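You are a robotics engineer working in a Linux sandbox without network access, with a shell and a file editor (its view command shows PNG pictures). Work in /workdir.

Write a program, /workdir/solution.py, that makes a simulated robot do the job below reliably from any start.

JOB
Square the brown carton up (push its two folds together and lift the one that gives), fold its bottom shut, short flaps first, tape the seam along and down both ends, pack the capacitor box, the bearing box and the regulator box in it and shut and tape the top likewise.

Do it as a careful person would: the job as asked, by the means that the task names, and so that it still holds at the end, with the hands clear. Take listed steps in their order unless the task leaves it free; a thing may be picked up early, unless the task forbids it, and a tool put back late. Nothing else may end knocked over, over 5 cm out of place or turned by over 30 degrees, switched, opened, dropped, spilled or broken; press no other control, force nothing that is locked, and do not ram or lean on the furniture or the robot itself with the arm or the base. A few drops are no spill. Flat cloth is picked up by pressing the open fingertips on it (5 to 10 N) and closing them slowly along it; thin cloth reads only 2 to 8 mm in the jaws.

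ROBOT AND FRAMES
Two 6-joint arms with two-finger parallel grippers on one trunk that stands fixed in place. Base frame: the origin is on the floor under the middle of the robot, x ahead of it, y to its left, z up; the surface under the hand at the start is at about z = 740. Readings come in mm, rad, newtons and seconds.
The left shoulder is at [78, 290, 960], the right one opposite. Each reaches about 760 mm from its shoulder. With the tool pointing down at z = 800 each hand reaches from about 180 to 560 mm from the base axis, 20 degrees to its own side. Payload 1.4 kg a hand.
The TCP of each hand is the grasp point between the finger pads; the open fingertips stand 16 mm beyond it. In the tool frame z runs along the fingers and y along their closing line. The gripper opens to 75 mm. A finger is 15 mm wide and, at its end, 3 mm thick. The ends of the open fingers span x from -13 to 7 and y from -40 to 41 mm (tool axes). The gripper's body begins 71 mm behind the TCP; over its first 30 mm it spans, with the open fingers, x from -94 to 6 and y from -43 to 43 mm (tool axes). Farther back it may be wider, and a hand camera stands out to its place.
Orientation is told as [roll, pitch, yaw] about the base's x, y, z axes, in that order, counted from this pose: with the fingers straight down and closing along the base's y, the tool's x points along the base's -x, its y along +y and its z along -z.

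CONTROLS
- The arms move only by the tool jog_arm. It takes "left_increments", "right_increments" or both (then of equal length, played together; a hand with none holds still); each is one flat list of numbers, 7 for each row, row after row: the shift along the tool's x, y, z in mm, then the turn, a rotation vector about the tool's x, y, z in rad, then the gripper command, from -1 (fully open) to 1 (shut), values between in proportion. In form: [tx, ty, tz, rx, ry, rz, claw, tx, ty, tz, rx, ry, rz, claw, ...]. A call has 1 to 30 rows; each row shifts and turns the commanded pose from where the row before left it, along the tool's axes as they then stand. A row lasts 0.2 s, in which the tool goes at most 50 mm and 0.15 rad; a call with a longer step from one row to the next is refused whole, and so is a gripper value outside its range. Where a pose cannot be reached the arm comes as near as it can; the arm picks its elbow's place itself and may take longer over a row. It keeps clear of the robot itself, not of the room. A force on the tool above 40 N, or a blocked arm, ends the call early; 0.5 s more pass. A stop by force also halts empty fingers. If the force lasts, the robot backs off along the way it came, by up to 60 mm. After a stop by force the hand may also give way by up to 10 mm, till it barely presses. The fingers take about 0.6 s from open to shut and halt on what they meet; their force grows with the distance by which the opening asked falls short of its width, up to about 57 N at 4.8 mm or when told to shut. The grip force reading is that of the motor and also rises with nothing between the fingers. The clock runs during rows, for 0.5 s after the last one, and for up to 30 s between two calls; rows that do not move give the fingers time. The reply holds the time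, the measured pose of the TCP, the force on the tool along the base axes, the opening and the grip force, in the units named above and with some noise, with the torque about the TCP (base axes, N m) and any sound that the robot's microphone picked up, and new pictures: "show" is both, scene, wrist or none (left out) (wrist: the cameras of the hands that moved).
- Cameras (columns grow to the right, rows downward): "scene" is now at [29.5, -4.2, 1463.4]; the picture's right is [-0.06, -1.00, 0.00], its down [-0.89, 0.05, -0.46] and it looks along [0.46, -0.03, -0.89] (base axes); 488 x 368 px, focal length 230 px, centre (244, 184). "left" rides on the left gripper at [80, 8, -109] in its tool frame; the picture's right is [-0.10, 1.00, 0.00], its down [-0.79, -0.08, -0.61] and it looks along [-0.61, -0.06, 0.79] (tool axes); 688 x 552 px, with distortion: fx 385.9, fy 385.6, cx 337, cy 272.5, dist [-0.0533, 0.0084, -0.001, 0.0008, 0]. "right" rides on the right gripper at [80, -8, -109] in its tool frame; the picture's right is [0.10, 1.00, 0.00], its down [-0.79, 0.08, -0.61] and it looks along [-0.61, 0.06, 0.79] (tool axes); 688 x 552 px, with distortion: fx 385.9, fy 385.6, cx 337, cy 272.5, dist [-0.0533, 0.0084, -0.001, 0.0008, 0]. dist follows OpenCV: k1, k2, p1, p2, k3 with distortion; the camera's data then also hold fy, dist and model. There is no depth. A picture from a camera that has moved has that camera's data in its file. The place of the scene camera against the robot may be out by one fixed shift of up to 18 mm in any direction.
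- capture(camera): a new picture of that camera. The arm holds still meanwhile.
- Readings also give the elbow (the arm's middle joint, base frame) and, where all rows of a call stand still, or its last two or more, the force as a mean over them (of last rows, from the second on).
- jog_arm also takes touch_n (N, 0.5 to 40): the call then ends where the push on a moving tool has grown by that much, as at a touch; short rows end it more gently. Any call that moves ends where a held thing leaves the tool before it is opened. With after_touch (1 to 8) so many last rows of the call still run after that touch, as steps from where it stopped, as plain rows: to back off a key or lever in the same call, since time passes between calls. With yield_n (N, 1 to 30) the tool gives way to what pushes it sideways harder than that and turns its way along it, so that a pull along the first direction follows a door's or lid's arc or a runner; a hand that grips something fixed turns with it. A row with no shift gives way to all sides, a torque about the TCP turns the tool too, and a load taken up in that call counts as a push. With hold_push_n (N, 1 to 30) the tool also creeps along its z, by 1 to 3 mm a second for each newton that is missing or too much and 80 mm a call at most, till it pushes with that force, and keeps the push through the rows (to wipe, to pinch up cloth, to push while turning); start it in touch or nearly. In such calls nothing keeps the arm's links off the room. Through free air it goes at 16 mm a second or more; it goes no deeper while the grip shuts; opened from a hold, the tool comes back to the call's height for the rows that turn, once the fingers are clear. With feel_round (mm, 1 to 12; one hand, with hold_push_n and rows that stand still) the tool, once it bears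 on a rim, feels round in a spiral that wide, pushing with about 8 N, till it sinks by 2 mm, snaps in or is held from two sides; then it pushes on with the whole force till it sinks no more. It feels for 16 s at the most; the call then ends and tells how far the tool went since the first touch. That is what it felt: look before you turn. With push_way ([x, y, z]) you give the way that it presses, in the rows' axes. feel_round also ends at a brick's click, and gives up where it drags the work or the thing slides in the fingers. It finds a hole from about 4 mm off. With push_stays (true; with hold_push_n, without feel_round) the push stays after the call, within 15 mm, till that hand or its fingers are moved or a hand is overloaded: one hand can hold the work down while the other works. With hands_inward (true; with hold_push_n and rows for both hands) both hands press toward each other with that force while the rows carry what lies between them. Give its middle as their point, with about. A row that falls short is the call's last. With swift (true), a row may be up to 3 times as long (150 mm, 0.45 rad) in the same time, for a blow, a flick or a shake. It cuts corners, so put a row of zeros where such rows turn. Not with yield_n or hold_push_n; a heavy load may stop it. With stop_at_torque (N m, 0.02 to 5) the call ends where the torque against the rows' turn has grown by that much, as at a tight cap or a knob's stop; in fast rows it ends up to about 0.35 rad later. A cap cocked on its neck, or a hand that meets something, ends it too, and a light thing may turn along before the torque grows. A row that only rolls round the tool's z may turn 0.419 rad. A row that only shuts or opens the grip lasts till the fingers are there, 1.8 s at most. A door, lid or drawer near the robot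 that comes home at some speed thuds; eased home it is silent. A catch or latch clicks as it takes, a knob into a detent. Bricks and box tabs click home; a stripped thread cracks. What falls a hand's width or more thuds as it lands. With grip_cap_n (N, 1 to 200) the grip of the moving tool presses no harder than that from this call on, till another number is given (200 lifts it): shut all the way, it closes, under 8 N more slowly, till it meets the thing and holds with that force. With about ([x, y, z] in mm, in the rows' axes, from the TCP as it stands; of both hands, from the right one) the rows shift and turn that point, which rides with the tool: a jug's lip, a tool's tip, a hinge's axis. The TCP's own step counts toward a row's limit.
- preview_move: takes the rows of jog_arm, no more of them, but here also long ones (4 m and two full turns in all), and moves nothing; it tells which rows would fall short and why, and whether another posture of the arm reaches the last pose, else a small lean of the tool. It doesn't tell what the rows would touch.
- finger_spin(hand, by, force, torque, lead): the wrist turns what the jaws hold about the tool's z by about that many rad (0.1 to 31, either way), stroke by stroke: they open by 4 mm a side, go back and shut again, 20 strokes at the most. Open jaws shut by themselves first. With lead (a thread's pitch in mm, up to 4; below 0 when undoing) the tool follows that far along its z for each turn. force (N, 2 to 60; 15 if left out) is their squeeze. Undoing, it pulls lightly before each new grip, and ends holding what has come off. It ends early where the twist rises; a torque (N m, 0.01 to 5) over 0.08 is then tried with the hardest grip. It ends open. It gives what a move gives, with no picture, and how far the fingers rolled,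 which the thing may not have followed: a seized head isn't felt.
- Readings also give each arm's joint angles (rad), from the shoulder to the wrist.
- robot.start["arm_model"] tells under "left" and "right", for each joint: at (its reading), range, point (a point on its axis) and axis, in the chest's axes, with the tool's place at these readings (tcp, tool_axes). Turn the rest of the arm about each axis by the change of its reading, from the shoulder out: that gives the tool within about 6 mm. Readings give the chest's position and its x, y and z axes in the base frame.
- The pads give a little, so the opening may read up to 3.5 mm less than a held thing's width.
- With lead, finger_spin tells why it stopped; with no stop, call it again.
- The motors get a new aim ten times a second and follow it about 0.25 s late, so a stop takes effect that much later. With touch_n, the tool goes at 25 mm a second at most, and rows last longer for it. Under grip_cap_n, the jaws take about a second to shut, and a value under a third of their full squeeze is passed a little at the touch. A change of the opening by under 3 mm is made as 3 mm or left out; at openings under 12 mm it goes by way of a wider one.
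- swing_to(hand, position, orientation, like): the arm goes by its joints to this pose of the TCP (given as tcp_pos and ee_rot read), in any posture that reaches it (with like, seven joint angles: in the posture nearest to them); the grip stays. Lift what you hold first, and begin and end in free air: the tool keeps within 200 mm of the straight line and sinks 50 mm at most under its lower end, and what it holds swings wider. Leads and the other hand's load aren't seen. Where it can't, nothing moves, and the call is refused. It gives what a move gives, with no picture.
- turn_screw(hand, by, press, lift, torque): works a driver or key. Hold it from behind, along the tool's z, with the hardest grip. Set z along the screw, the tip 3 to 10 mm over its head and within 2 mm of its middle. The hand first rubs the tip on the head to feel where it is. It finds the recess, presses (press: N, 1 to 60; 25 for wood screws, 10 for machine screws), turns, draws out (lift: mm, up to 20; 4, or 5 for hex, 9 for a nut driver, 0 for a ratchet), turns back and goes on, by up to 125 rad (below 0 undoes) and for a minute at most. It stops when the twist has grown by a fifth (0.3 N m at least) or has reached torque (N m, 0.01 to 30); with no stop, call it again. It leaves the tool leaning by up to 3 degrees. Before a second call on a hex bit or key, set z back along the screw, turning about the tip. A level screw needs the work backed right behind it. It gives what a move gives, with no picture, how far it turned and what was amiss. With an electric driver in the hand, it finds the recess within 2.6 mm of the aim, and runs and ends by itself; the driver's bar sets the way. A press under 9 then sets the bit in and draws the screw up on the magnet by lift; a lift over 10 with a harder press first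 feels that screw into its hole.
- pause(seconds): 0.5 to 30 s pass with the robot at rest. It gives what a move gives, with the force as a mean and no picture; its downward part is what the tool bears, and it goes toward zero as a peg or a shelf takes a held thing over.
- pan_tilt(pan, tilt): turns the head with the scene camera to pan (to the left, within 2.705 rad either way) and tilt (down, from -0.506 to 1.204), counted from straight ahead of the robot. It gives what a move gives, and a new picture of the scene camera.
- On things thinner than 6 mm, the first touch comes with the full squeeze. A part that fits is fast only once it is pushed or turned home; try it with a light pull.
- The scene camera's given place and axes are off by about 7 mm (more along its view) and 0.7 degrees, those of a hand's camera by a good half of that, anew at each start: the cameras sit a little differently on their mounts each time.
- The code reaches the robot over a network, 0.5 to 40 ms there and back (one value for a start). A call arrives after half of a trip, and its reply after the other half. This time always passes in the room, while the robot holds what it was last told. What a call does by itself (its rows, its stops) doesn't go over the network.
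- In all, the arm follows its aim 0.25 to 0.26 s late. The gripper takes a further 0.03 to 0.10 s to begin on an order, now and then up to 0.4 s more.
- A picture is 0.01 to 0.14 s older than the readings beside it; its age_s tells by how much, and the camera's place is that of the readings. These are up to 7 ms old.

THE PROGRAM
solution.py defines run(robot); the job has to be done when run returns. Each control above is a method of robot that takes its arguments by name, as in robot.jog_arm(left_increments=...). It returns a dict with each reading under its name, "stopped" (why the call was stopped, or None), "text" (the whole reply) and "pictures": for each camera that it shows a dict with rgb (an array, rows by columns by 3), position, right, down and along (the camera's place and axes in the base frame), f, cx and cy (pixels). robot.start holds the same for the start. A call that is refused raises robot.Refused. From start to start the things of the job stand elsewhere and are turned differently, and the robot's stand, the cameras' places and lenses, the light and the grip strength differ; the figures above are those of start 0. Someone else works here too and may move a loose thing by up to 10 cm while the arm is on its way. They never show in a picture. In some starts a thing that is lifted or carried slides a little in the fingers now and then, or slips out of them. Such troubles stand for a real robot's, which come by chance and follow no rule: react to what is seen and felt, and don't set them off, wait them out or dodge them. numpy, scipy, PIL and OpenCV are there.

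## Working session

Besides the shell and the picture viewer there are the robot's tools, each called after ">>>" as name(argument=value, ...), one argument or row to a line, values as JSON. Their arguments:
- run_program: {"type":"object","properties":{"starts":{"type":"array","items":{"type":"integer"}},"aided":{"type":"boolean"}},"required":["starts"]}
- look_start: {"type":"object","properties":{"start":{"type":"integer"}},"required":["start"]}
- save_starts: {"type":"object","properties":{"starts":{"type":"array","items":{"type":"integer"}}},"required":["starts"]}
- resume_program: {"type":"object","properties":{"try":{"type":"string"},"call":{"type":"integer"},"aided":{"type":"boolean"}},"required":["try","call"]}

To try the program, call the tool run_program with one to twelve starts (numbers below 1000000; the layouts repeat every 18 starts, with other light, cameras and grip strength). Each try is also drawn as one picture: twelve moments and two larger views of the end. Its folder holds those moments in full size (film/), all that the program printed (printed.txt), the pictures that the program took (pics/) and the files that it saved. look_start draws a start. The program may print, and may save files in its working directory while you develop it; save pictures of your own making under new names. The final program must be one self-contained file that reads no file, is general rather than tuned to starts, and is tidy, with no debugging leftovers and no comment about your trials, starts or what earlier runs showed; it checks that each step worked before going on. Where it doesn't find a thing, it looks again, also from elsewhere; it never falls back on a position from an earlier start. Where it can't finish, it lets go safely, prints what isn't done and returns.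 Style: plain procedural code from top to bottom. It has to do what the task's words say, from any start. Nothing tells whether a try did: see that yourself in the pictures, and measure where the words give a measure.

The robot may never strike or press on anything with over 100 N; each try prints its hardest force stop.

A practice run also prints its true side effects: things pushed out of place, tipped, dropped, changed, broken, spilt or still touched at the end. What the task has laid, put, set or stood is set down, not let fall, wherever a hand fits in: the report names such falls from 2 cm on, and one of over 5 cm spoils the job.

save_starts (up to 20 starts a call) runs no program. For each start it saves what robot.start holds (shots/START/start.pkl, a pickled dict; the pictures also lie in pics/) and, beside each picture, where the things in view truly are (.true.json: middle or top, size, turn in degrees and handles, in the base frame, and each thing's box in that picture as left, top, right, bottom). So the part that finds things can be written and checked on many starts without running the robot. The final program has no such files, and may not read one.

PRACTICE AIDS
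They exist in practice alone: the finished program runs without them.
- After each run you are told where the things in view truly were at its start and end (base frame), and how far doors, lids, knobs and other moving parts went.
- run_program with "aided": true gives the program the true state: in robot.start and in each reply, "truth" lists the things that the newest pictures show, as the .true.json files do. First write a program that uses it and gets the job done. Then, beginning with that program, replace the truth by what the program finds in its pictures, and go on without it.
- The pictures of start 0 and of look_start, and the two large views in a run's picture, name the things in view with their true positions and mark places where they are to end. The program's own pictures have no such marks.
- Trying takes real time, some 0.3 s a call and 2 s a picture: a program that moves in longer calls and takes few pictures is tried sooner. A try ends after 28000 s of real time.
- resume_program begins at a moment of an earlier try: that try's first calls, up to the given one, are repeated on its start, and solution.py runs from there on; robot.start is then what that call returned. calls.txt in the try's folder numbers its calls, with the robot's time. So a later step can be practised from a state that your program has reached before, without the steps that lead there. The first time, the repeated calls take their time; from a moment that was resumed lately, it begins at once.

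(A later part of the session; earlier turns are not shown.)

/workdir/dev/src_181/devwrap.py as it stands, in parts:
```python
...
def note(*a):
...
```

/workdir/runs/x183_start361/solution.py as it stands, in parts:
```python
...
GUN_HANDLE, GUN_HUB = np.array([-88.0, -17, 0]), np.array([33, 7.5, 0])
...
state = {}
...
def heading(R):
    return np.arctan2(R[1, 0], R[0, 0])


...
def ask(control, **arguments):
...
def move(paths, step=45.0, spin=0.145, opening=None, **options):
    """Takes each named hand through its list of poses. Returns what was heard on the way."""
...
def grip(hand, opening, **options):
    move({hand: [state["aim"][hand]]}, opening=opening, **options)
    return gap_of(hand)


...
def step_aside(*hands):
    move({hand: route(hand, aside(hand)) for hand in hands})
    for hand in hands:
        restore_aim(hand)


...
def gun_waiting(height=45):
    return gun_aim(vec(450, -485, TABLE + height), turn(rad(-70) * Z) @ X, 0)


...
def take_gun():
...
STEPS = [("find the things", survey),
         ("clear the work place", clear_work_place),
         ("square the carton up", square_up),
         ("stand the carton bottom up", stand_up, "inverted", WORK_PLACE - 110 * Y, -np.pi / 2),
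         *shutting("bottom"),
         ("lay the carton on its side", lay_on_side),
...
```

View /workdir/pics/s.png

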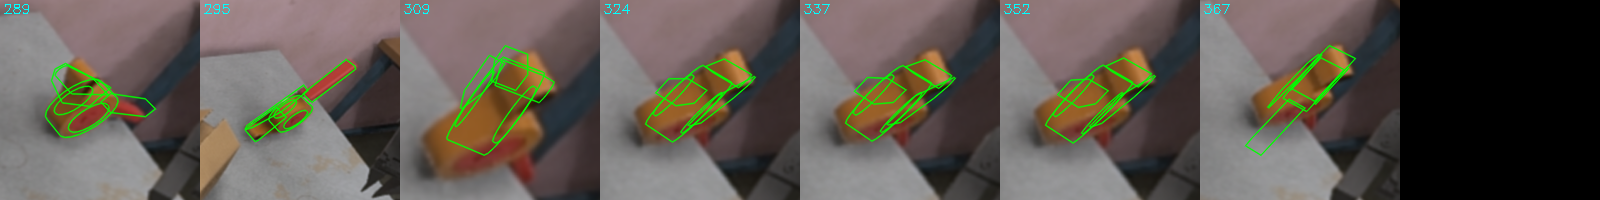

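```bash
cd /workdir; mv runs/183_start361 runs/x183_start361; sed -i 's/^cv2.imwrite(.pics\/s.png.,np.vstack/tiles+=[tiles[0]*0]*(len(tiles)%2)\n&/' dev/verify.py; python3 dev/verify.py 183; python3 -c "
import cv2; cv2.imwrite('pics/v.png',cv2.resize(cv2.imread('pics/s.png'),None,fx=.75,fy=.75,interpolation=cv2.INTER_AREA))"; tail -3 dev/tails.py | cut -c1-200; cp -r runs/183_start364 runs/183_start999; python3 dev/tails.py 183; rm -r runs/183_start999; mv runs/x183_start361 runs/183_start361; ls src; grep -n "^def \|^COUNT\|EXTRA" src/devwrap.py; sed -n '/^def run/,$p' src/devwrap.py
```

```text
    ims=[cv2.resize(i,(160,130),interpolation=cv2.INTER_AREA) for i in ims[:3]]
    cv2.putText(ims[0],d[-3:],(3,15),0,.55,(0,0,255),2); tiles.append(np.hstack(ims))
cv2.imwrite('pics/t.png',np.vstack([np.hstack(tiles[i:i+3]) for i in range(0,len(tiles),3)]))
a_base.py
b_look.py
c_job.py
d_run.py
devwrap.py
dry.py
fl
ft.py
mk
mkfinal
rel
rl
sub
tr
util.py
vt.py
9:def log(*a):
13:def take_truth(r):
20:def ask(control, **kw):
35:def dump(kind, extra):
41:def true_walls(theta):
46:def true_carton(T=None):
73:def true_state(T=None):
87:def true_gun():
96:def wrap(name, after):
107:def _carton(r, view, *st, **k):
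114:def _box(r, view, name, floor=0):
123:def _gun(r, view):
134:def note(*a):
165:def run(robot):
def run(robot):
    begin(robot)
    take_truth(robot.start)
    first = 0
    if RESUME:
        found = []
        for folder, call in RESUME:
            with open(f"/workdir/runs/{folder}/states.pkl", "rb") as f:
                while True:
                    n, kind, s, d, extra = pickle.load(f) if f.peek(1) else (1e9, 0, 0, 0, 0)
                    if n > call:
                        found.append(best)
                        break
                    if kind == "step":
                        base, name = s, extra
                    best = (abs(s["reading"]["time"] - robot.start["time"]), dict(base, **s), d, name)
        _, s, d, extra = min(found, key=lambda x: x[0])
        state.update(s); DEV.update(d, dry=DEV["dry"])
        first = [st[0] for st in STEPS].index(extra)
    t0 = time.time()
    try:
        for i in range(first, min(len(STEPS), first + COUNT) + 1):
            name = STEPS[i][0] if i < len(STEPS) else "end"
            DEV["step"] = name
            if not DEV["dry"]:
                dump("step", name)
            note("==", name, "t=%.0f real=%.0f" % (state["reading"]["time"], time.time() - t0))
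            if i < min(len(STEPS), first + COUNT):
                attempt(*STEPS[i][1:])
    except Exception:
        log(" < ".join(f"{f.name}:{f.lineno}" for f in traceback.extract_tb(sys.exc_info()[2])[:0:-1]), repr(sys.exc_info()[1]))
        note("failed")
```

View /workdir/pics/v.png

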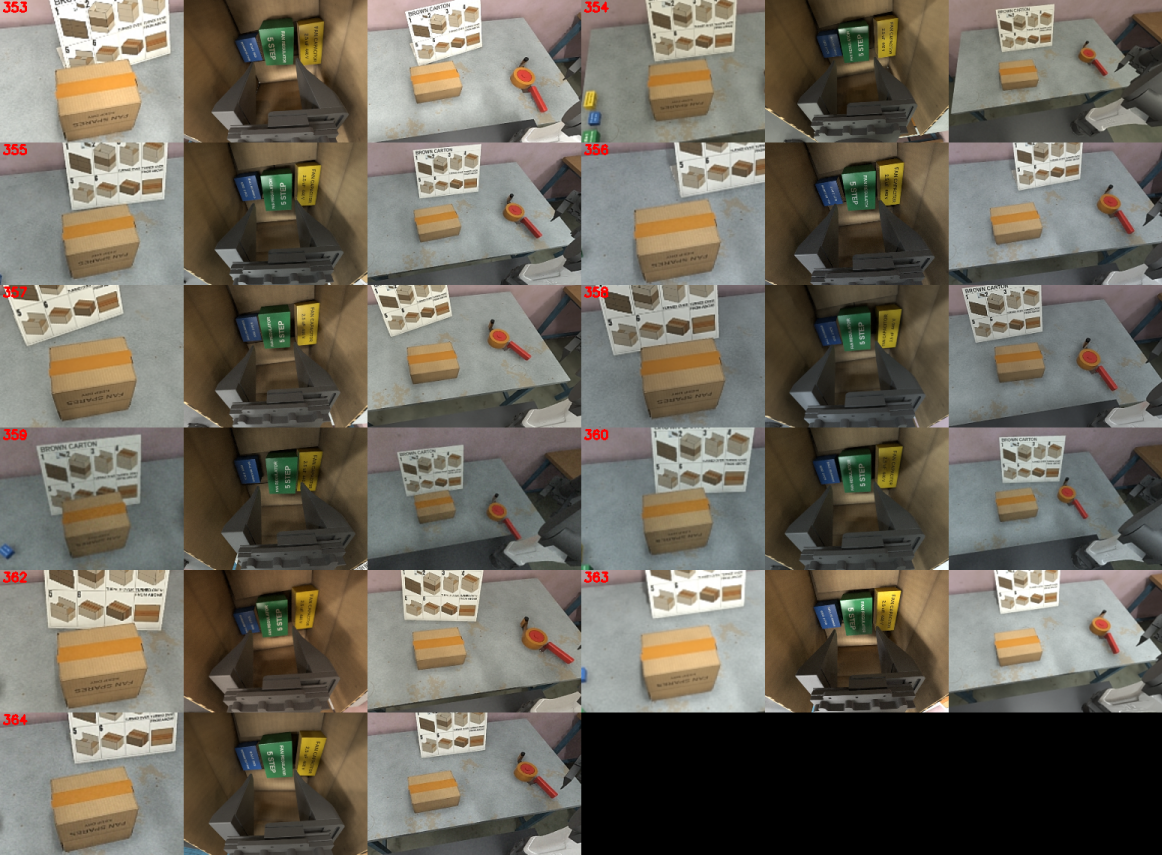

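View /workdir/pics/t.png

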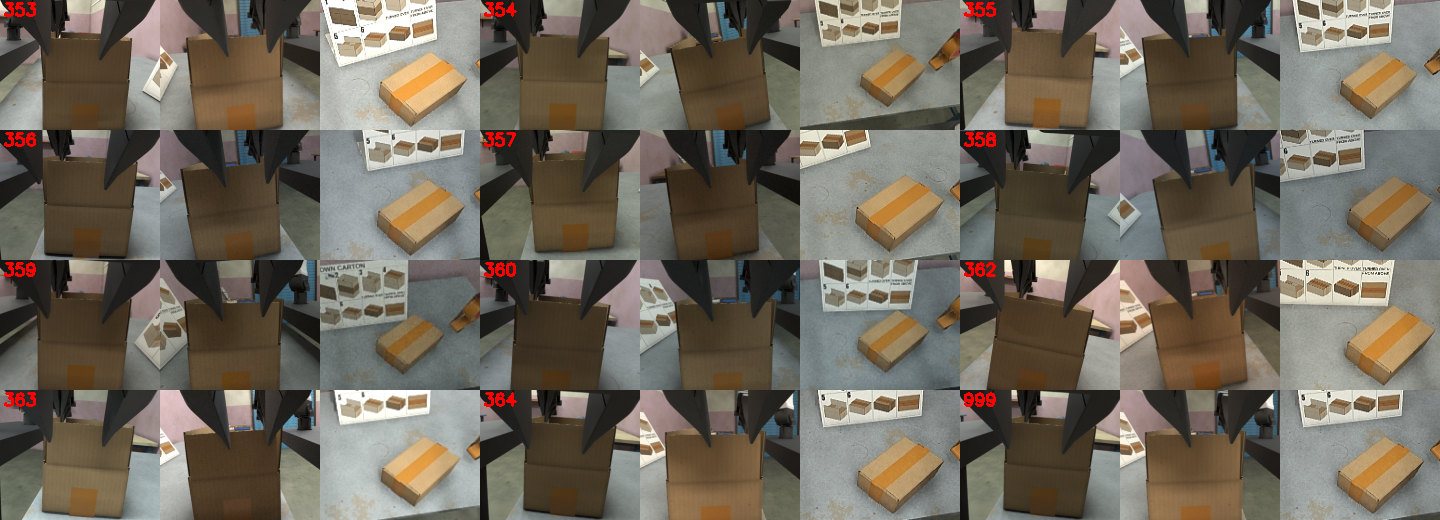

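```bash
cd /workdir; cat > dev/droptest.py <<'EOF'


def drop_gun():
    height = (180, 110, 180, 45)[int(abs(state["robot"].start["left_tcp_pos"][0]) * 10) % 4]
    take_gun()
    move({"right": [gun_waiting(height)]})
    grip("right", 60)
    state.pop("gun in hand")
    ask("pause", seconds=2)
    step_aside("right")
    note("DROPPED", height, "table right edge", state["table"][:, 0, 1].min())


def told(name):
    inner = globals()[name]

    def outer(*a, **k):
        p, G = state["gun"]
        note("CALL", name, "hub", (p + G @ GUN_HUB).round(), "heading", round(np.degrees(heading(G))), G[2].round(1))
        return inner(*a, **k)
    globals()[name] = outer


for _name in ("lead_gun", "draw_nearer"):
    told(_name)
STEPS[4:] = [("drop", drop_gun), ("recover", rest_gun)]
EOF
cd src; EXTRA=../dev/droptest.py NODRY=1 ./mk; tail -3 ../solution.py
```

```text
    told(_name)
STEPS[4:] = [("drop", drop_gun), ("recover", rest_gun)]
RESUME=[]; COUNT=99
```

>>> run_program(
  starts=[355,356,357,358,359,360,361,362],
  aided=true,
)

```text
start 355: the program ran to its end; ended at 269 s after 171 calls; force stops 0; side effects: none; picture: runs/184_start355/film.png
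truly, at the start (base frame, mm): brown carton middle [468.0, -87.0, 742.0], turned -102.0 degrees; capacitor box middle [257.0, 167.0, 758.0], turned -68.0 degrees; brown carton inside top [425.0, -78.0, 818.0], turned -102.0 degrees; bearing box middle [605.0, 115.0, 754.0], turned -73.0 degrees; regulator box middle [409.0, 190.0, 762.0], turned 120.0 degrees; brown carton back bottom flap middle [350.0, -215.0, 751.0], turned to 0.0 degrees (shut 90.0, open 0.0); brown carton front bottom flap middle [381.0, -69.0, 742.0], turned to 0.0 degrees (shut 90.0, open 0.0); brown carton left bottom flap middle [392.0, -35.0, 748.0], turned to 0.0 degrees (shut 90.0, open 0.0); brown carton back wall middle [437.0, -234.0, 751.0], turned to 178.0 degrees (shut 90.0, open 0.0); brown carton left wall middle [475.0, -53.0, 748.0], turned to 2.0 degrees (shut 90.0, open 0.0); brown carton back top flap middle [524.0, -252.0, 751.0], turned to 0.0 degrees (shut 90.0, open 0.0); brown carton front top flap middle [555.0, -106.0, 742.0], turned to 0.0 degrees (shut 90.0, open 0.0); brown carton left top flap middle [559.0, -70.0, 748.0], turned to 0.0 degrees (shut 90.0, open 0.0)
truly, at the end (base frame, mm): brown carton middle [288.0, -114.0, 866.0], turned -91.0 degrees; capacitor box middle [278.0, 386.0, 758.0], turned -1.0 degrees; brown carton inside top [365.0, -115.0, 911.0], turned -91.0 degrees; bearing box middle [371.0, 321.0, 754.0], turned 0.0 degrees; regulator box middle [277.0, 281.0, 762.0], turned 180.0 degrees; red tape gun middle [365.0, -537.0, 769.0], turned 30.0 degrees; brown carton right bottom flap middle [358.0, -251.0, 951.0], turned to -0.0 degrees (shut 90.0, open 0.0); brown carton right wall middle [358.0, -251.0, 866.0], turned to 71.2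 degrees (shut 90.0, open 0.0); brown carton front bottom flap middle [288.0, -114.0, 955.0], turned to 0.1 degrees (shut 90.0, open 0.0); brown carton back bottom flap middle [432.0, -165.0, 955.0], turned to 1.1 degrees (shut 90.0, open 0.0); brown carton left bottom flap middle [363.0, -27.0, 951.0], turned to 0.0 degrees (shut 90.0, open 0.0); brown carton back wall middle [433.0, -165.0, 866.0], turned to 108.8 degrees (shut 90.0, open 0.0); brown carton left wall middle [363.0, -27.0, 866.0], turned to 71.2 degrees (shut 90.0, open 0.0)
truly, parts that move: brown carton back bottom flap turns from 90 (shut) to 0 (open) degrees: 0 at the start, -5.8 to 3.2 on the way, 1.1 at the end; brown carton front bottom flap turns from 90 (shut) to 0 (open) degrees: 0 at the start, 0 to 0.1 on the way, 0.1 at the end; brown carton left bottom flap turns from 90 (shut) to 0 (open) degrees: 0 at the start, 0 to 0 on the way, 0 at the end; brown carton back wall turns from 90 (shut) to 0 (open) degrees: 178 at the start, 45 to 178 on the way, 108.8 at the end; brown carton left wall turns from 90 (shut) to 0 (open) degrees: 2 at the start, 2 to 135 on the way, 71.2 at the end; brown carton back top flap turns from 90 (shut) to 0 (open) degrees: 0 at the start, 0 to 0 on the way, 0 at the end; brown carton front top flap turns from 90 (shut) to 0 (open) degrees: 0 at the start, 0 to 1.4 on the way, 0.4 at the end; brown carton left top flap turns from 90 (shut) to 0 (open) degrees: 0 at the start, 0 to 0 on the way, -0 at the end

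start 356: the program ran to its end; ended at 224 s after 132 calls; force stops 0; side effects: none; picture: runs/184_start356/film.png
truly, at the start (base frame, mm): brown carton middle [417.0, -188.0, 742.0], turned -61.0 degrees; capacitor box middle [414.0, 105.0, 758.0], turned -90.0 degrees; brown carton inside top [378.0, -210.0, 818.0], turned -61.0 degrees; bearing box middle [513.0, 166.0, 754.0], turned 126.0 degrees; regulator box middle [618.0, -21.0, 762.0], turned -139.0 degrees; brown carton left bottom flap middle [325.0, -199.0, 748.0], turned to 0.0 degrees (shut 90.0, open 0.0); brown carton front bottom flap middle [339.0, -231.0, 742.0], turned to 0.0 degrees (shut 90.0, open 0.0); brown carton left wall middle [400.0, -158.0, 748.0], turned to 2.0 degrees (shut 90.0, open 0.0); brown carton left top flap middle [474.0, -116.0, 748.0], turned to 0.0 degrees (shut 90.0, open 0.0); brown carton back bottom flap middle [412.0, -362.0, 751.0], turned to 0.0 degrees (shut 90.0, open 0.0); brown carton front top flap middle [495.0, -145.0, 742.0], turned to 0.0 degrees (shut 90.0, open 0.0); brown carton back wall middle [489.0, -319.0, 751.0], turned to 178.0 degrees (shut 90.0, open 0.0); brown carton back top flap middle [567.0, -276.0, 751.0], turned to 0.0 degrees (shut 90.0, open 0.0)
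truly, at the end (base frame, mm): brown carton middle [292.0, -102.0, 866.0], turned -87.0 degrees; capacitor box middle [392.0, 348.0, 758.0], turned -5.0 degrees; brown carton inside top [368.0, -97.0, 911.0], turned -87.0 degrees; bearing box middle [304.0, 284.0, 754.0], turned 174.0 degrees; regulator box middle [474.0, 277.0, 762.0], turned -124.0 degrees; red tape gun middle [390.0, -559.0, 769.0], turned 32.0 degrees; brown carton right bottom flap middle [372.0, -232.0, 951.0], turned to -0.0 degrees (shut 90.0, open 0.0); brown carton right wall middle [372.0, -232.0, 866.0], turned to 72.1 degrees (shut 90.0, open 0.0); brown carton right top flap middle [372.0, -232.0, 782.0], turned to 0.6 degrees (shut 90.0, open 0.0); brown carton left bottom flap middle [360.0, -9.0, 951.0], turned to 0.0 degrees (shut 90.0, open 0.0); brown carton left wall middle [360.0, -9.0, 866.0], turned to 72.1 degrees (shut 90.0, open 0.0); brown carton front bottom flap middle [292.0, -102.0, 955.0], turned to 0.2 degrees (shut 90.0, open 0.0); brown carton back bottom flap middle [440.0, -139.0, 955.0], turned to 1.1 degrees (shut 90.0, open 0.0)
truly, parts that move: brown carton left bottom flap turns from 90 (shut) to 0 (open) degrees: 0 at the start, 0 to 0 on the way, 0 at the end; brown carton front bottom flap turns from 90 (shut) to 0 (open) degrees: 0 at the start, 0 to 0.3 on the way, 0.2 at the end; brown carton left wall turns from 90 (shut) to 0 (open) degrees: 2 at the start, 2 to 135 on the way, 72.1 at the end; brown carton left top flap turns from 90 (shut) to 0 (open) degrees: 0 at the start, 0 to 3.1 on the way, 1.3 at the end; brown carton back bottom flap turns from 90 (shut) to 0 (open) degrees: 0 at the start, -5.3 to 5.2 on the way, 1.1 at the end; brown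 carton front top flap turns from 90 (shut) to 0 (open) degrees: 0 at the start, 0 to 1.4 on the way, 0.4 at the end; brown carton back wall turns from 90 (shut) to 0 (open) degrees: 178 at the start, 45 to 178 on the way, 107.9 at the end; brown carton back top flap turns from 90 (shut) to 0 (open) degrees: 0 at the start, -0.5 to 1.2 on the way, 1.2 at the end

start 357: the program ran to its end; ended at 226 s after 141 calls; force stops 0; side effects: none; picture: runs/184_start357/film.png
truly, at the start (base frame, mm): brown carton middle [350.0, 5.0, 742.0], turned -85.0 degrees; capacitor box middle [532.0, 264.0, 758.0], turned 0.0 degrees; brown carton inside top [306.0, 2.0, 818.0], turned -85.0 degrees; bearing box middle [614.0, 100.0, 754.0], turned 90.0 degrees; regulator box middle [438.0, 223.0, 762.0], turned 109.0 degrees; brown carton back wall middle [362.0, -144.0, 751.0], turned to 178.0 degrees (shut 90.0, open 0.0); brown carton back bottom flap middle [274.0, -151.0, 751.0], turned to 0.0 degrees (shut 90.0, open 0.0); brown carton front bottom flap middle [262.0, -2.0, 742.0], turned to 0.0 degrees (shut 90.0, open 0.0); brown carton back top flap middle [451.0, -137.0, 751.0], turned to 0.0 degrees (shut 90.0, open 0.0); brown carton left wall middle [348.0, 40.0, 748.0], turned to 2.0 degrees (shut 90.0, open 0.0); brown carton left bottom flap middle [263.0, 33.0, 748.0], turned to 0.0 degrees (shut 90.0, open 0.0); brown carton front top flap middle [439.0, 12.0, 742.0], turned to 0.0 degrees (shut 90.0, open 0.0); brown carton left top flap middle [432.0, 47.0, 748.0], turned to 0.0 degrees (shut 90.0, open 0.0)
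truly, at the end (base frame, mm): brown carton middle [292.0, -98.0, 866.0], turned -95.0 degrees; capacitor box middle [532.0, 264.0, 758.0], turned 0.0 degrees; brown carton inside top [368.0, -105.0, 911.0], turned -95.0 degrees; bearing box middle [286.0, 376.0, 754.0], turned 174.0 degrees; regulator box middle [296.0, 282.0, 762.0], turned 176.0 degrees; red tape gun middle [392.0, -541.0, 769.0], turned 23.0 degrees; brown carton right bottom flap middle [352.0, -237.0, 951.0], turned to -0.0 degrees (shut 90.0, open 0.0); brown carton right wall middle [352.0, -237.0, 866.0], turned to 73.5 degrees (shut 90.0, open 0.0); brown carton left bottom flap middle [374.0, -15.0, 951.0], turned to -0.0 degrees (shut 90.0, open 0.0); brown carton back bottom flap middle [434.0, -154.0, 955.0], turned to 1.4 degrees (shut 90.0, open 0.0); brown carton front bottom flap middle [292.0, -98.0, 955.0], turned to 0.5 degrees (shut 90.0, open 0.0); brown carton left wall middle [374.0, -15.0, 866.0], turned to 73.5 degrees (shut 90.0, open 0.0); brown carton back wall middle [435.0, -154.0, 866.0], turned to 106.5 degrees (shut 90.0, open 0.0)
truly, parts that move: brown carton back wall turns from 90 (shut) to 0 (open) degrees: 178 at the start, 45 to 178 on the way, 106.5 at the end; brown carton back bottom flap turns from 90 (shut) to 0 (open) degrees: 0 at the start, -6 to 4.6 on the way, 1.4 at the end; brown carton front bottom flap turns from 90 (shut) to 0 (open) degrees: 0 at the start, 0 to 0.5 on the way, 0.5 at the end; brown carton back top flap turns from 90 (shut) to 0 (open) degrees: 0 at the start, -0.8 to 0 on the way, -0.7 at the end; brown carton left wall turns from 90 (shut) to 0 (open) degrees: 2 at the start, 2 to 135 on the way, 73.5 at the end; brown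 carton left bottom flap turns from 90 (shut) to 0 (open) degrees: 0 at the start, 0 to 0 on the way, -0 at the end; brown carton front top flap turns from 90 (shut) to 0 (open) degrees: 0 at the start, 0 to 1.1 on the way, 1.1 at the end; brown carton left top flap turns from 90 (shut) to 0 (open) degrees: 0 at the start, 0 to 3.4 on the way, 1.2 at the end

start 358: the program ran to its end; ended at 199 s after 122 calls; force stops 0; side effects: none; picture: runs/184_start358/film.png
truly, at the start (base frame, mm): brown carton middle [375.0, -67.0, 742.0], turned -87.0 degrees; capacitor box middle [365.0, 196.0, 758.0], turned -130.0 degrees; brown carton inside top [330.0, -69.0, 818.0], turned -87.0 degrees; bearing box middle [471.0, 190.0, 754.0], turned 100.0 degrees; regulator box middle [423.0, 92.0, 762.0], turned 172.0 degrees; brown carton front bottom flap middle [286.0, -72.0, 742.0], turned to 0.0 degrees (shut 90.0, open 0.0); brown carton back bottom flap middle [293.0, -221.0, 751.0], turned to 0.0 degrees (shut 90.0, open 0.0); brown carton left bottom flap middle [288.0, -36.0, 748.0], turned to 0.0 degrees (shut 90.0, open 0.0); brown carton back wall middle [382.0, -217.0, 751.0], turned to 178.0 degrees (shut 90.0, open 0.0); brown carton left wall middle [373.0, -32.0, 748.0], turned to 2.0 degrees (shut 90.0, open 0.0); brown carton front top flap middle [463.0, -63.0, 742.0], turned to 0.0 degrees (shut 90.0, open 0.0); brown carton back top flap middle [471.0, -213.0, 751.0], turned to 0.0 degrees (shut 90.0, open 0.0); brown carton left top flap middle [458.0, -28.0, 748.0], turned to 0.0 degrees (shut 90.0, open 0.0); red tape gun middle [374.0, -470.0, 769.0], turned 10.0 degrees
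truly, at the end (base frame, mm): brown carton middle [290.0, -99.0, 866.0], turned -93.0 degrees; capacitor box middle [284.0, 280.0, 758.0], turned -3.0 degrees; brown carton inside top [367.0, -102.0, 911.0], turned -93.0 degrees; bearing box middle [286.0, 397.0, 754.0], turned 177.0 degrees; regulator box middle [389.0, 326.0, 762.0], turned 179.0 degrees; red tape gun middle [369.0, -563.0, 769.0], turned 33.0 degrees; brown carton right bottom flap middle [356.0, -237.0, 951.0], turned to -0.0 degrees (shut 90.0, open 0.0); brown carton right wall middle [357.0, -238.0, 866.0], turned to 71.3 degrees (shut 90.0, open 0.0); brown carton left bottom flap middle [368.0, -14.0, 951.0], turned to 0.0 degrees (shut 90.0, open 0.0); brown carton left wall middle [368.0, -14.0, 866.0], turned to 71.3 degrees (shut 90.0, open 0.0); brown carton back bottom flap middle [433.0, -153.0, 955.0], turned to 1.4 degrees (shut 90.0, open 0.0); brown carton front bottom flap middle [291.0, -99.0, 955.0], turned to 1.2 degrees (shut 90.0, open 0.0)
truly, parts that move: brown carton front bottom flap turns from 90 (shut) to 0 (open) degrees: 0 at the start, 0 to 1.4 on the way, 1.2 at the end; brown carton back bottom flap turns from 90 (shut) to 0 (open) degrees: 0 at the start, -5.1 to 5 on the way, 1.4 at the end; brown carton left bottom flap turns from 90 (shut) to 0 (open) degrees: 0 at the start, 0 to 0 on the way, 0 at the end; brown carton back wall turns from 90 (shut) to 0 (open) degrees: 178 at the start, 45 to 178 on the way, 108.7 at the end; brown carton left wall turns from 90 (shut) to 0 (open) degrees: 2 at the start, 2 to 135 on the way, 71.3 at the end; brown carton front top flap turns from 90 (shut) to 0 (open) degrees: 0 at the start, 0 to 1.6 on the way,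 1.2 at the end; brown carton back top flap turns from 90 (shut) to 0 (open) degrees: 0 at the start, -1.4 to 0 on the way, -1 at the end; brown carton left top flap turns from 90 (shut) to 0 (open) degrees: 0 at the start, 0 to 4.3 on the way, 1 at the end

start 359: the program ran to its end; ended at 223 s after 134 calls; force stops 0; side effects: none; picture: runs/184_start359/film.png
truly, at the start (base frame, mm): brown carton middle [290.0, -25.0, 742.0], turned -90.0 degrees; capacitor box middle [392.0, 158.0, 758.0], turned -68.0 degrees; brown carton inside top [245.0, -25.0, 818.0], turned -90.0 degrees; bearing box middle [414.0, 297.0, 754.0], turned 44.0 degrees; regulator box middle [501.0, 176.0, 762.0], turned 169.0 degrees; brown carton back wall middle [290.0, -175.0, 751.0], turned to 178.0 degrees (shut 90.0, open 0.0); brown carton back top flap middle [379.0, -175.0, 751.0], turned to 0.0 degrees (shut 90.0, open 0.0); brown carton front top flap middle [379.0, -25.0, 742.0], turned to 0.0 degrees (shut 90.0, open 0.0); brown carton left wall middle [290.0, 10.0, 748.0], turned to 2.0 degrees (shut 90.0, open 0.0); brown carton left top flap middle [375.0, 10.0, 748.0], turned to 0.0 degrees (shut 90.0, open 0.0); brown carton back bottom flap middle [201.0, -175.0, 751.0], turned to 0.0 degrees (shut 90.0, open 0.0); brown carton front bottom flap middle [201.0, -25.0, 742.0], turned to 0.0 degrees (shut 90.0, open 0.0); brown carton left bottom flap middle [205.0, 10.0, 748.0], turned to 0.0 degrees (shut 90.0, open 0.0); carton leaflet middle [669.0, -100.0, 873.0], turned -90.0 degrees; red tape gun middle [304.0, -466.0, 769.0], turned 10.0 degrees
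truly, at the end (base frame, mm): brown carton middle [286.0, -101.0, 866.0], turned -93.0 degrees; capacitor box middle [284.0, 387.0, 758.0], turned 1.0 degrees; brown carton inside top [362.0, -105.0, 911.0], turned -93.0 degrees; bearing box middle [414.0, 297.0, 754.0], turned 44.0 degrees; regulator box middle [279.0, 283.0, 762.0], turned 167.0 degrees; red tape gun middle [359.0, -522.0, 769.0], turned 28.0 degrees; brown carton right bottom flap middle [350.0, -240.0, 951.0], turned to 0.0 degrees (shut 90.0, open 0.0); brown carton right wall middle [351.0, -240.0, 866.0], turned to 71.4 degrees (shut 90.0, open 0.0); brown carton left bottom flap middle [364.0, -17.0, 951.0], turned to 0.0 degrees (shut 90.0, open 0.0); brown carton left wall middle [364.0, -17.0, 866.0], turned to 71.4 degrees (shut 90.0, open 0.0); brown carton back bottom flap middle [428.0, -156.0, 955.0], turned to 0.8 degrees (shut 90.0, open 0.0); brown carton front bottom flap middle [286.0, -101.0, 955.0], turned to 0.1 degrees (shut 90.0, open 0.0)
truly, parts that move: brown carton back wall turns from 90 (shut) to 0 (open) degrees: 178 at the start, 45.4 to 178 on the way, 108.6 at the end; brown carton back top flap turns from 90 (shut) to 0 (open) degrees: 0 at the start, 0 to 0.2 on the way, 0.2 at the end; brown carton front top flap turns from 90 (shut) to 0 (open) degrees: 0 at the start, 0 to 1.4 on the way, 0.4 at the end; brown carton left wall turns from 90 (shut) to 0 (open) degrees: 2 at the start, 2 to 134.6 on the way, 71.4 at the end; brown carton left top flap turns from 90 (shut) to 0 (open) degrees: 0 at the start, 0 to 0 on the way, -0 at the end; brown carton back bottom flap turns from 90 (shut) to 0 (open) degrees: 0 at the start, -6.3 to 5.4 on the way, 0.8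 at the end; brown carton front bottom flap turns from 90 (shut) to 0 (open) degrees: 0 at the start, 0 to 0.1 on the way, 0.1 at the end; brown carton left bottom flap turns from 90 (shut) to 0 (open) degrees: 0 at the start, 0 to 0 on the way, 0 at the end

start 360: the program ran to its end; ended at 270 s after 164 calls; force stops 0; side effects: none; picture: runs/184_start360/film.png
truly, at the start (base frame, mm): brown carton middle [332.0, -89.0, 742.0], turned -85.0 degrees; capacitor box middle [369.0, 84.0, 758.0], turned -72.0 degrees; brown carton inside top [288.0, -93.0, 818.0], turned -85.0 degrees; bearing box middle [536.0, 183.0, 754.0], turned 44.0 degrees; regulator box middle [416.0, 187.0, 762.0], turned 102.0 degrees; brown carton back bottom flap middle [257.0, -246.0, 751.0], turned to 0.0 degrees (shut 90.0, open 0.0); brown carton front bottom flap middle [244.0, -97.0, 742.0], turned to 0.0 degrees (shut 90.0, open 0.0); brown carton back wall middle [346.0, -238.0, 751.0], turned to 178.0 degrees (shut 90.0, open 0.0); brown carton left bottom flap middle [245.0, -62.0, 748.0], turned to 0.0 degrees (shut 90.0, open 0.0); brown carton left wall middle [329.0, -54.0, 748.0], turned to 2.0 degrees (shut 90.0, open 0.0); brown carton back top flap middle [434.0, -230.0, 751.0], turned to 0.0 degrees (shut 90.0, open 0.0); brown carton front top flap middle [421.0, -81.0, 742.0], turned to 0.0 degrees (shut 90.0, open 0.0); brown carton left top flap middle [414.0, -46.0, 748.0], turned to 0.0 degrees (shut 90.0, open 0.0); red tape gun middle [426.0, -434.0, 769.0], turned 14.0 degrees
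truly, at the end (base frame, mm): brown carton middle [287.0, -88.0, 866.0], turned -95.0 degrees; capacitor box middle [390.0, 318.0, 758.0], turned 4.0 degrees; brown carton inside top [364.0, -94.0, 911.0], turned -95.0 degrees; bearing box middle [281.0, 387.0, 754.0], turned -26.0 degrees; regulator box middle [287.0, 280.0, 762.0], turned -176.0 degrees; red tape gun middle [366.0, -543.0, 769.0], turned 27.0 degrees; brown carton right bottom flap middle [348.0, -230.0, 951.0], turned to -0.0 degrees (shut 90.0, open 0.0); brown carton right wall middle [348.0, -230.0, 866.0], turned to 70.4 degrees (shut 90.0, open 0.0); brown carton left bottom flap middle [367.0, -7.0, 951.0], turned to -0.0 degrees (shut 90.0, open 0.0); brown carton left wall middle [367.0, -7.0, 866.0], turned to 70.4 degrees (shut 90.0, open 0.0); brown carton back bottom flap middle [427.0, -149.0, 955.0], turned to 1.0 degrees (shut 90.0, open 0.0)
truly, parts that move: brown carton back bottom flap turns from 90 (shut) to 0 (open) degrees: 0 at the start, -5.2 to 6 on the way, 1 at the end; brown carton front bottom flap turns from 90 (shut) to 0 (open) degrees: 0 at the start, 0 to 1 on the way, 1 at the end; brown carton back wall turns from 90 (shut) to 0 (open) degrees: 178 at the start, 45 to 178 on the way, 109.6 at the end; brown carton left bottom flap turns from 90 (shut) to 0 (open) degrees: 0 at the start, 0 to 0 on the way, -0 at the end; brown carton left wall turns from 90 (shut) to 0 (open) degrees: 2 at the start, 2 to 135 on the way, 70.4 at the end; brown carton back top flap turns from 90 (shut) to 0 (open) degrees: 0 at the start, 0 to 0.4 on the way, 0.4 at the end; brown carton front top flap turns from 90 (shut) to 0 (open) degrees: 0 at the start, 0 to 1.5 on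 the way, 0.7 at the end; brown carton left top flap turns from 90 (shut) to 0 (open) degrees: 0 at the start, 0 to 0 on the way, -0 at the end

start 361: the program ran to its end; ended at 255 s after 153 calls; force stops 0; side effects: none; picture: runs/184_start361/film.png
truly, at the start (base frame, mm): brown carton middle [445.0, -152.0, 742.0], turned -88.0 degrees; capacitor box middle [353.0, 257.0, 758.0], turned 151.0 degrees; brown carton inside top [401.0, -153.0, 818.0], turned -88.0 degrees; bearing box middle [486.0, 185.0, 754.0], turned -122.0 degrees; regulator box middle [378.0, 42.0, 762.0], turned 155.0 degrees; brown carton left bottom flap middle [359.0, -119.0, 748.0], turned to 0.0 degrees (shut 90.0, open 0.0); brown carton front bottom flap middle [356.0, -155.0, 742.0], turned to 0.0 degrees (shut 90.0, open 0.0); brown carton back bottom flap middle [361.0, -304.0, 751.0], turned to 0.0 degrees (shut 90.0, open 0.0); brown carton left wall middle [444.0, -116.0, 748.0], turned to 2.0 degrees (shut 90.0, open 0.0); brown carton back wall middle [450.0, -301.0, 751.0], turned to 178.0 degrees (shut 90.0, open 0.0); brown carton left top flap middle [529.0, -114.0, 748.0], turned to 0.0 degrees (shut 90.0, open 0.0); brown carton front top flap middle [534.0, -149.0, 742.0], turned to 0.0 degrees (shut 90.0, open 0.0); brown carton back top flap middle [539.0, -298.0, 751.0], turned to 0.0 degrees (shut 90.0, open 0.0)
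truly, at the end (base frame, mm): brown carton middle [293.0, -112.0, 866.0], turned -88.0 degrees; capacitor box middle [287.0, 284.0, 758.0], turned 179.0 degrees; brown carton inside top [370.0, -109.0, 911.0], turned -88.0 degrees; bearing box middle [288.0, 397.0, 754.0], turned 179.0 degrees; regulator box middle [390.0, 322.0, 762.0], turned 179.0 degrees; red tape gun middle [389.0, -526.0, 769.0], turned 32.0 degrees; brown carton right bottom flap middle [370.0, -246.0, 951.0], turned to -0.0 degrees (shut 90.0, open 0.0); brown carton right wall middle [370.0, -246.0, 866.0], turned to 70.8 degrees (shut 90.0, open 0.0); brown carton right top flap middle [370.0, -246.0, 782.0], turned to -0.0 degrees (shut 90.0, open 0.0); brown carton front bottom flap middle [293.0, -112.0, 955.0], turned to 0.2 degrees (shut 90.0, open 0.0); brown carton back bottom flap middle [440.0, -156.0, 955.0], turned to 1.2 degrees (shut 90.0, open 0.0); brown carton left bottom flap middle [363.0, -22.0, 951.0], turned to 0.0 degrees (shut 90.0, open 0.0); brown carton back wall middle [440.0, -156.0, 866.0], turned to 109.2 degrees (shut 90.0, open 0.0); brown carton left wall middle [363.0, -22.0, 866.0], turned to 70.8 degrees (shut 90.0, open 0.0)
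truly, parts that move: brown carton left bottom flap turns from 90 (shut) to 0 (open) degrees: 0 at the start, 0 to 0 on the way, 0 at the end; brown carton front bottom flap turns from 90 (shut) to 0 (open) degrees: 0 at the start, 0 to 0.2 on the way, 0.2 at the end; brown carton back bottom flap turns from 90 (shut) to 0 (open) degrees: 0 at the start, -5.5 to 2.6 on the way, 1.2 at the end; brown carton left wall turns from 90 (shut) to 0 (open) degrees: 2 at the start, 2 to 135 on the way, 70.8 at the end; brown carton back wall turns from 90 (shut) to 0 (open) degrees: 178 at the start, 45 to 178 on the way, 109.2 at the end; brown carton left top flap turns from 90 (shut) to 0 (open) degrees: 0 at the start, 0 to 3.4 on the way, 1.2 at the end; brown carton front top flap turns from 90 (shut) to 0 (open) degrees: 0 at the start, 0 to 1.4 on the way, 0.7 at the end; brown carton back top flap turns from 90 (shut) to 0 (open) degrees: 0 at the start, -0.8 to 0 on the way, -0.5 at the end

start 362: the program ran to its end; ended at 248 s after 148 calls; force stops 0; side effects: none; picture: runs/184_start362/film.png
truly, at the start (base frame, mm): brown carton middle [472.0, -201.0, 742.0], turned -88.0 degrees; capacitor box middle [511.0, -22.0, 758.0], turned 82.0 degrees; brown carton inside top [428.0, -202.0, 818.0], turned -88.0 degrees; bearing box middle [266.0, 55.0, 754.0], turned 83.0 degrees; regulator box middle [365.0, -45.0, 762.0], turned -175.0 degrees; brown carton front bottom flap middle [384.0, -203.0, 742.0], turned to 0.0 degrees (shut 90.0, open 0.0); brown carton back bottom flap middle [388.0, -353.0, 751.0], turned to 0.0 degrees (shut 90.0, open 0.0); brown carton left bottom flap middle [386.0, -168.0, 748.0], turned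 to 0.0 degrees (shut 90.0, open 0.0); brown carton back wall middle [476.0, -351.0, 751.0], turned to 178.0 degrees (shut 90.0, open 0.0); brown carton left wall middle [471.0, -166.0, 748.0], turned to 2.0 degrees (shut 90.0, open 0.0); brown carton front top flap middle [561.0, -198.0, 742.0], turned to 0.0 degrees (shut 90.0, open 0.0); brown carton left top flap middle [556.0, -163.0, 748.0], turned to 0.0 degrees (shut 90.0, open 0.0); brown carton back top flap middle [565.0, -348.0, 751.0], turned to 0.0 degrees (shut 90.0, open 0.0); red tape gun middle [414.0, -621.0, 769.0], turned 24.0 degrees
truly, at the end (base frame, mm): brown carton middle [281.0, -110.0, 866.0], turned -87.0 degrees; capacitor box middle [372.0, 352.0, 758.0], turned -3.0 degrees; brown carton inside top [358.0, -106.0, 911.0], turned -87.0 degrees; bearing box middle [283.0, 283.0, 754.0], turned 178.0 degrees; regulator box middle [446.0, 284.0, 762.0], turned 177.0 degrees; red tape gun middle [374.0, -543.0, 769.0], turned 33.0 degrees; brown carton right bottom flap middle [359.0, -243.0, 951.0], turned to -0.0 degrees (shut 90.0, open 0.0); brown carton right wall middle [359.0, -243.0, 866.0], turned to 70.4 degrees (shut 90.0, open 0.0); brown carton right top flap middle [359.0, -243.0, 782.0], turned to -0.0 degrees (shut 90.0, open 0.0); brown carton left bottom flap middle [351.0, -20.0, 951.0], turned to 0.0 degrees (shut 90.0, open 0.0); brown carton front bottom flap middle [282.0, -110.0, 955.0], turned to 1.2 degrees (shut 90.0, open 0.0); brown carton back bottom flap middle [428.0, -154.0, 955.0], turned to 0.3 degrees (shut 90.0, open 0.0); brown carton left wall middle [351.0, -20.0, 866.0], turned to 70.4 degrees (shut 90.0, open 0.0)
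truly, parts that move: brown carton front bottom flap turns from 90 (shut) to 0 (open) degrees: 0 at the start, 0 to 1.3 on the way, 1.2 at the end; brown carton back bottom flap turns from 90 (shut) to 0 (open) degrees: 0 at the start, -4.7 to 7.6 on the way, 0.3 at the end; brown carton left bottom flap turns from 90 (shut) to 0 (open) degrees: 0 at the start, 0 to 0 on the way, 0 at the end; brown carton back wall turns from 90 (shut) to 0 (open) degrees: 178 at the start, 45 to 178 on the way, 109.6 at the end; brown carton left wall turns from 90 (shut) to 0 (open) degrees: 2 at the start, 2 to 135 on the way, 70.4 at the end; brown carton front top flap turns from 90 (shut) to 0 (open) degrees: 0 at the start, 0 to 1.4 on the way, 0.7 at the end; brown carton left top flap turns from 90 (shut) to 0 (open) degrees: 0 at the start, 0 to 2.7 on the way, 1.4 at the end; brown carton back top flap turns from 90 (shut) to 0 (open) degrees: 0 at the start, -0.2 to 4.6 on the way, 1.2 at the end
```

```bash
cd /workdir && cp dev/final_181.py solution.py && cmp dev/final_181.py solution.py && echo restored && wc -l solution.py && python3 -m py_compile solution.py && echo compiled && grep -n -i -E "truth|open\(|imwrite|\.save\(|pickle|debug|start [0-9]|trial|earlier run" solution.py | head -20
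```

```text
restored
1876 solution.py
compiled
```

```bash
cd /workdir && sed -n 1,80p solution.py && echo ... && tail -120 solution.py
```

```text
"""Squares up a flat carton, shuts and tapes its bottom, packs three boxes and shuts and tapes its top.

Lengths are in mm, forces in N, moments in N m. A hand's pose is (fingertip position, tool axes).
"""
import itertools
import re
from functools import partial

import cv2
import numpy as np
from scipy.optimize import least_squares, minimize
from scipy.spatial.transform import Rotation

X, Y, Z = np.eye(3)
rad = np.radians
TABLE = 740.0

SIDE = {"left": 1.0, "right": -1.0}
DOWN = np.diag([-1.0, 1.0, -1.0])
AHEAD = np.array([[0.0, 0, 1], [0, 1, 0], [-1, 0, 0]])
TIP = 16 * Z
JOINT_LOW = np.array([-2.583, -1.535, 0.035, -1.535, 0.035, -2.059])
JOINT_HIGH = np.array([3.019, 2.059, 3.054, 1.535, 3.106, 2.059])
JOINT_STIFFNESS = np.array([80.0, 80, 80, 10, 10, 10])
TRUNK, AROUND_TRUNK = (870 * Z, 0, (316, 820, 23)), (800 * Z, 0, (366, 870, 100))
SHOULDER_PLATE = np.array([(165, 415, 882), (165, -415, 882), (-100, -415, 882), (-100, 415, 882)])

LENGTH, WIDTH, HEIGHT, FLAP, BOARD = 220.0, 150.0, 100.6, 76.8, 3.5
SHUT = dict.fromkeys(("near", "far", "left", "right"), 90.0)
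KEPT_FOLD, LOCKING_FOLD, CREASED = 0.52, 65.0, 43.0
BOXES = {"capacitor box": (75, 36, 36), "regulator box": (70, 50, 45), "bearing box": (50, 40, 28)}
PACKING_SIDE = {"capacitor box": 1, "bearing box": -1, "regulator box": 0}
BOX_GRIP = 10
STOCK_EDGE = 262.0
HOLD_BACK, PUSH_RADIUS, PINCH_DEPTH = 45.0, 62.0, 19.0
WORK_PLACE = np.array([365, -20, TABLE])
PACKING_SITE = {"at": WORK_PLACE, "yaw": rad(-86)}
TURNING_SITE = {"at": np.array([435, -70, TABLE]), "yaw": rad(-90)}
TIPPING_SITE = {"at": np.array([441, -76, TABLE]), "yaw": rad(-90)}
FAR_CREASE_SITE = {"at": np.array([420, -190, TABLE]), "yaw": rad(-83)}
TAPE_SITE = {"at": np.array([404, -260, TABLE]), "yaw": rad(-55)}
PACK_YAW = rad(-72)

GUN_HALF, GUN_WEIGHT = 29.0, 5.5
GUN_REST = np.array([385, -540, TABLE + GUN_HALF]), rad(30)
GUN_ROLLING_SITE = np.array([405, -538, TABLE + GUN_HALF]), rad(-44)
ROLLER, GUN_BALANCE = np.array([141.5, -50.5, 0]), np.array([10.0, -10, -3])
GUN_HANDLE, GUN_HUB = np.array([-88.0, -17, 0]), np.array([33, 7.5, 0])
GUN_LIES = Rotation.from_euler("zx", ((0, 0), (6.4, 90), (0, 180), (-21, -90), (5, -90), (28, -90), (49, -90)),
                               degrees=True).as_matrix()
GUN_GRASP = np.array([-42.0, -17, -20]), Rotation.from_euler("xy", (180, -20), degrees=True).as_matrix()

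# Hue, its spread and the least saturation, with the table taken as white.
COLOURS = {"card": (31, 11, 0.22), "tape": (29, 10, 0.54), "red": (2, 14, 0.42), "capacitor box": (60, 21, 0.36),
           "bearing box": (218, 25, 0.28), "regulator box": (137, 35, 0.2)}
GLOSSY = "bearing box", "regulator box"
LIGHT_IN_CARTON = np.float32((1.09, 1, 0.84))

state = {}


# ---------------------------------------------------------------- geometry

def vec(*values):
    return np.array(values, float)


def unit(v):
    return v / np.linalg.norm(v)


def turn(rotation_vector):
    return cv2.Rodrigues(np.asarray(rotation_vector, float))[0]


def turn_between(a, b):
    return Rotation.from_matrix(a.T @ b).as_rotvec()


def blend(a, b, degrees):
...
        # The fingers widen to one side, so they bear on the box's middle when their tips are off it.
        side, lengthwise = PACKING_SIDE[name], np.clip(outlines[name][:, 0].mean() - 15, -8, 12)
        push_to_wall(side, side * (edges[side] - min(14, sum(edges.values()) / 2)), lengthwise)
    leave_carton()
    return state["carton"]["at"] + (edges[1] - edges[-1]) / 2 * carton_axes()[1]


def pack_box(name):
    """Sets a box down on the carton's floor: toward the far or the near wall, or between the others."""
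    look_at_carton()
    clear_work_place(10)
    if not carton_near(PACKING_SITE, 45):
        slide_carton(PACKING_SITE)
    carton, side = state["carton"], PACKING_SIDE[name]
    place = make_room(100 if side else 64) if state["packed"] else carton["at"] + 15 * side * carton_axes()[1]
    look_at_carton()
    take_box(name)
    level = state["box in hand"][2][2]
    enter_carton(level)
    aside = np.clip((place - carton["at"]) @ carton_axes()[1], -20, 20)
    require(any(lower_hand(aside + shift, level, 6) for shift in (0, 6, -6, 12, -12)),
            f"the {name} finds no room in the carton")
    release_box(18 if side else 9)
    move({"left": [shifted(state["aim"]["left"], 40 * Z), in_carton(0, 90)]}, step=15)
    sight_packed([name])
    state["packed"].append(name)
    leave_carton()


# ---------------------------------------------------------------- the job

def shutting(side):
    return [(f"fold the short flaps of the {side}", fold_short_flaps),
            (f"take the tape gun for the {side}", take_gun),
            (f"fold the far long flap of the {side}", crease_long_flap, "far"),
            (f"fold the near long flap of the {side}", crease_long_flap, "near"),
            (f"tape the {side}", tape_seam),
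            (f"lay the tape gun down after the {side}", rest_gun),
            (f"slide the carton back after the {side}", slide_carton, TURNING_SITE)]


STEPS = [("find the things", survey),
         ("clear the work place", clear_work_place),
         ("square the carton up", square_up),
         ("stand the carton bottom up", stand_up, "inverted", WORK_PLACE - 110 * Y, -np.pi / 2),
         *shutting("bottom"),
         ("lay the carton on its side", lay_on_side),
         ("stand the carton upright", stand_up, "upright", WORK_PLACE, PACK_YAW),
         *((f"pack the {name}", pack_box, name) for name in PACKING_SIDE),
         *shutting("top"),
         ("put the tape gun back", return_gun)]


def let_go():
    """Takes the load off the arms and draws them clear. A box is set down; the tape gun stays in the hand."""
    for hand, thing in (("right", "gun in hand"), ("left", "box in hand")):
        if gap_of(hand) < 1 or thing not in state:
            state.pop(thing, None)
            state["holding"].discard(hand)
    if "right" in state["holding"]:
        move({"right": [carrying_gun(shifted(pose_of("right"), height * Z)) for height in (0, 50)]})
        withdraw_gun()
    free = {hand: pose_of(hand) for hand in ("right", "left") if hand not in state["holding"]}
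    move(together(free))
    for hand, pose in free.items():
        grip(hand, min(75, gap_of(hand) + 12), grip_cap_n=200)
        back = shifted(pose, -30 * pose[1][:, 2])
        move({hand: [clear_above(hand, back if clearance(hand_spheres(hand, back, 75), *TRUNK) > 30 else pose, 50)]})
        grip(hand, 75)
        step_aside(hand)
    if "left" in state["holding"]:
        move({"left": [clear_above("left", pose_of("left"), 50)]})
        stock_box()
        step_aside("left")


def attempt(step, *arguments):
    """Tries a step up to seven times, and lets go before each new try."""
    for left in reversed(range(7)):
        try:
            return step(*arguments)
        except RuntimeError:
            if not left:
                raise
            if step is not let_go:
                attempt(let_go)


def begin(robot):
    state.clear()
    state.update(robot=robot, reading={name: value for name, value in robot.start.items() if name != "pictures"})
    state.update(aim={hand: pose_of(hand) for hand in SIDE}, opening=dict.fromkeys(SIDE, 75.0))
    state.update(holding=set(), astray=set(), head=None, mounts={}, white={}, clutter=False)
    state.update({"packed": [], "maybe fallen": set(), "seam correction": 0, "push correction": 0, "faulty runs": 0})
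    state["bare table"] = vec(*itertools.product(range(280, 570, 10), range(-620, 330, 10), [TABLE]))
    state["carton"] = dict(stance="lying", yaw=-np.pi / 2, skew=rad(2), floor=False, flaps=dict.fromkeys(SHUT, 0.0))


def give_up():
    """Leaves the hands empty and clear, and the tape gun where it was found."""
    try:
        attempt(let_go)
        if "right" in state["holding"]:
            attempt(rest_gun)
        if "gun home" in state:
            attempt(return_gun)
    except RuntimeError as trouble:
        print(f"Not everything could be put away: {trouble}.")


def run(robot):
    begin(robot)
    for done, (_, step, *arguments) in enumerate(STEPS):
        try:
            attempt(step, *arguments)
        except RuntimeError as trouble:
            print(f"Stopped because {trouble}. Not done: {'; '.join(name for name, *_ in STEPS[done:])}.")
            give_up()
            return
    print("The carton is packed, shut and taped.")
```

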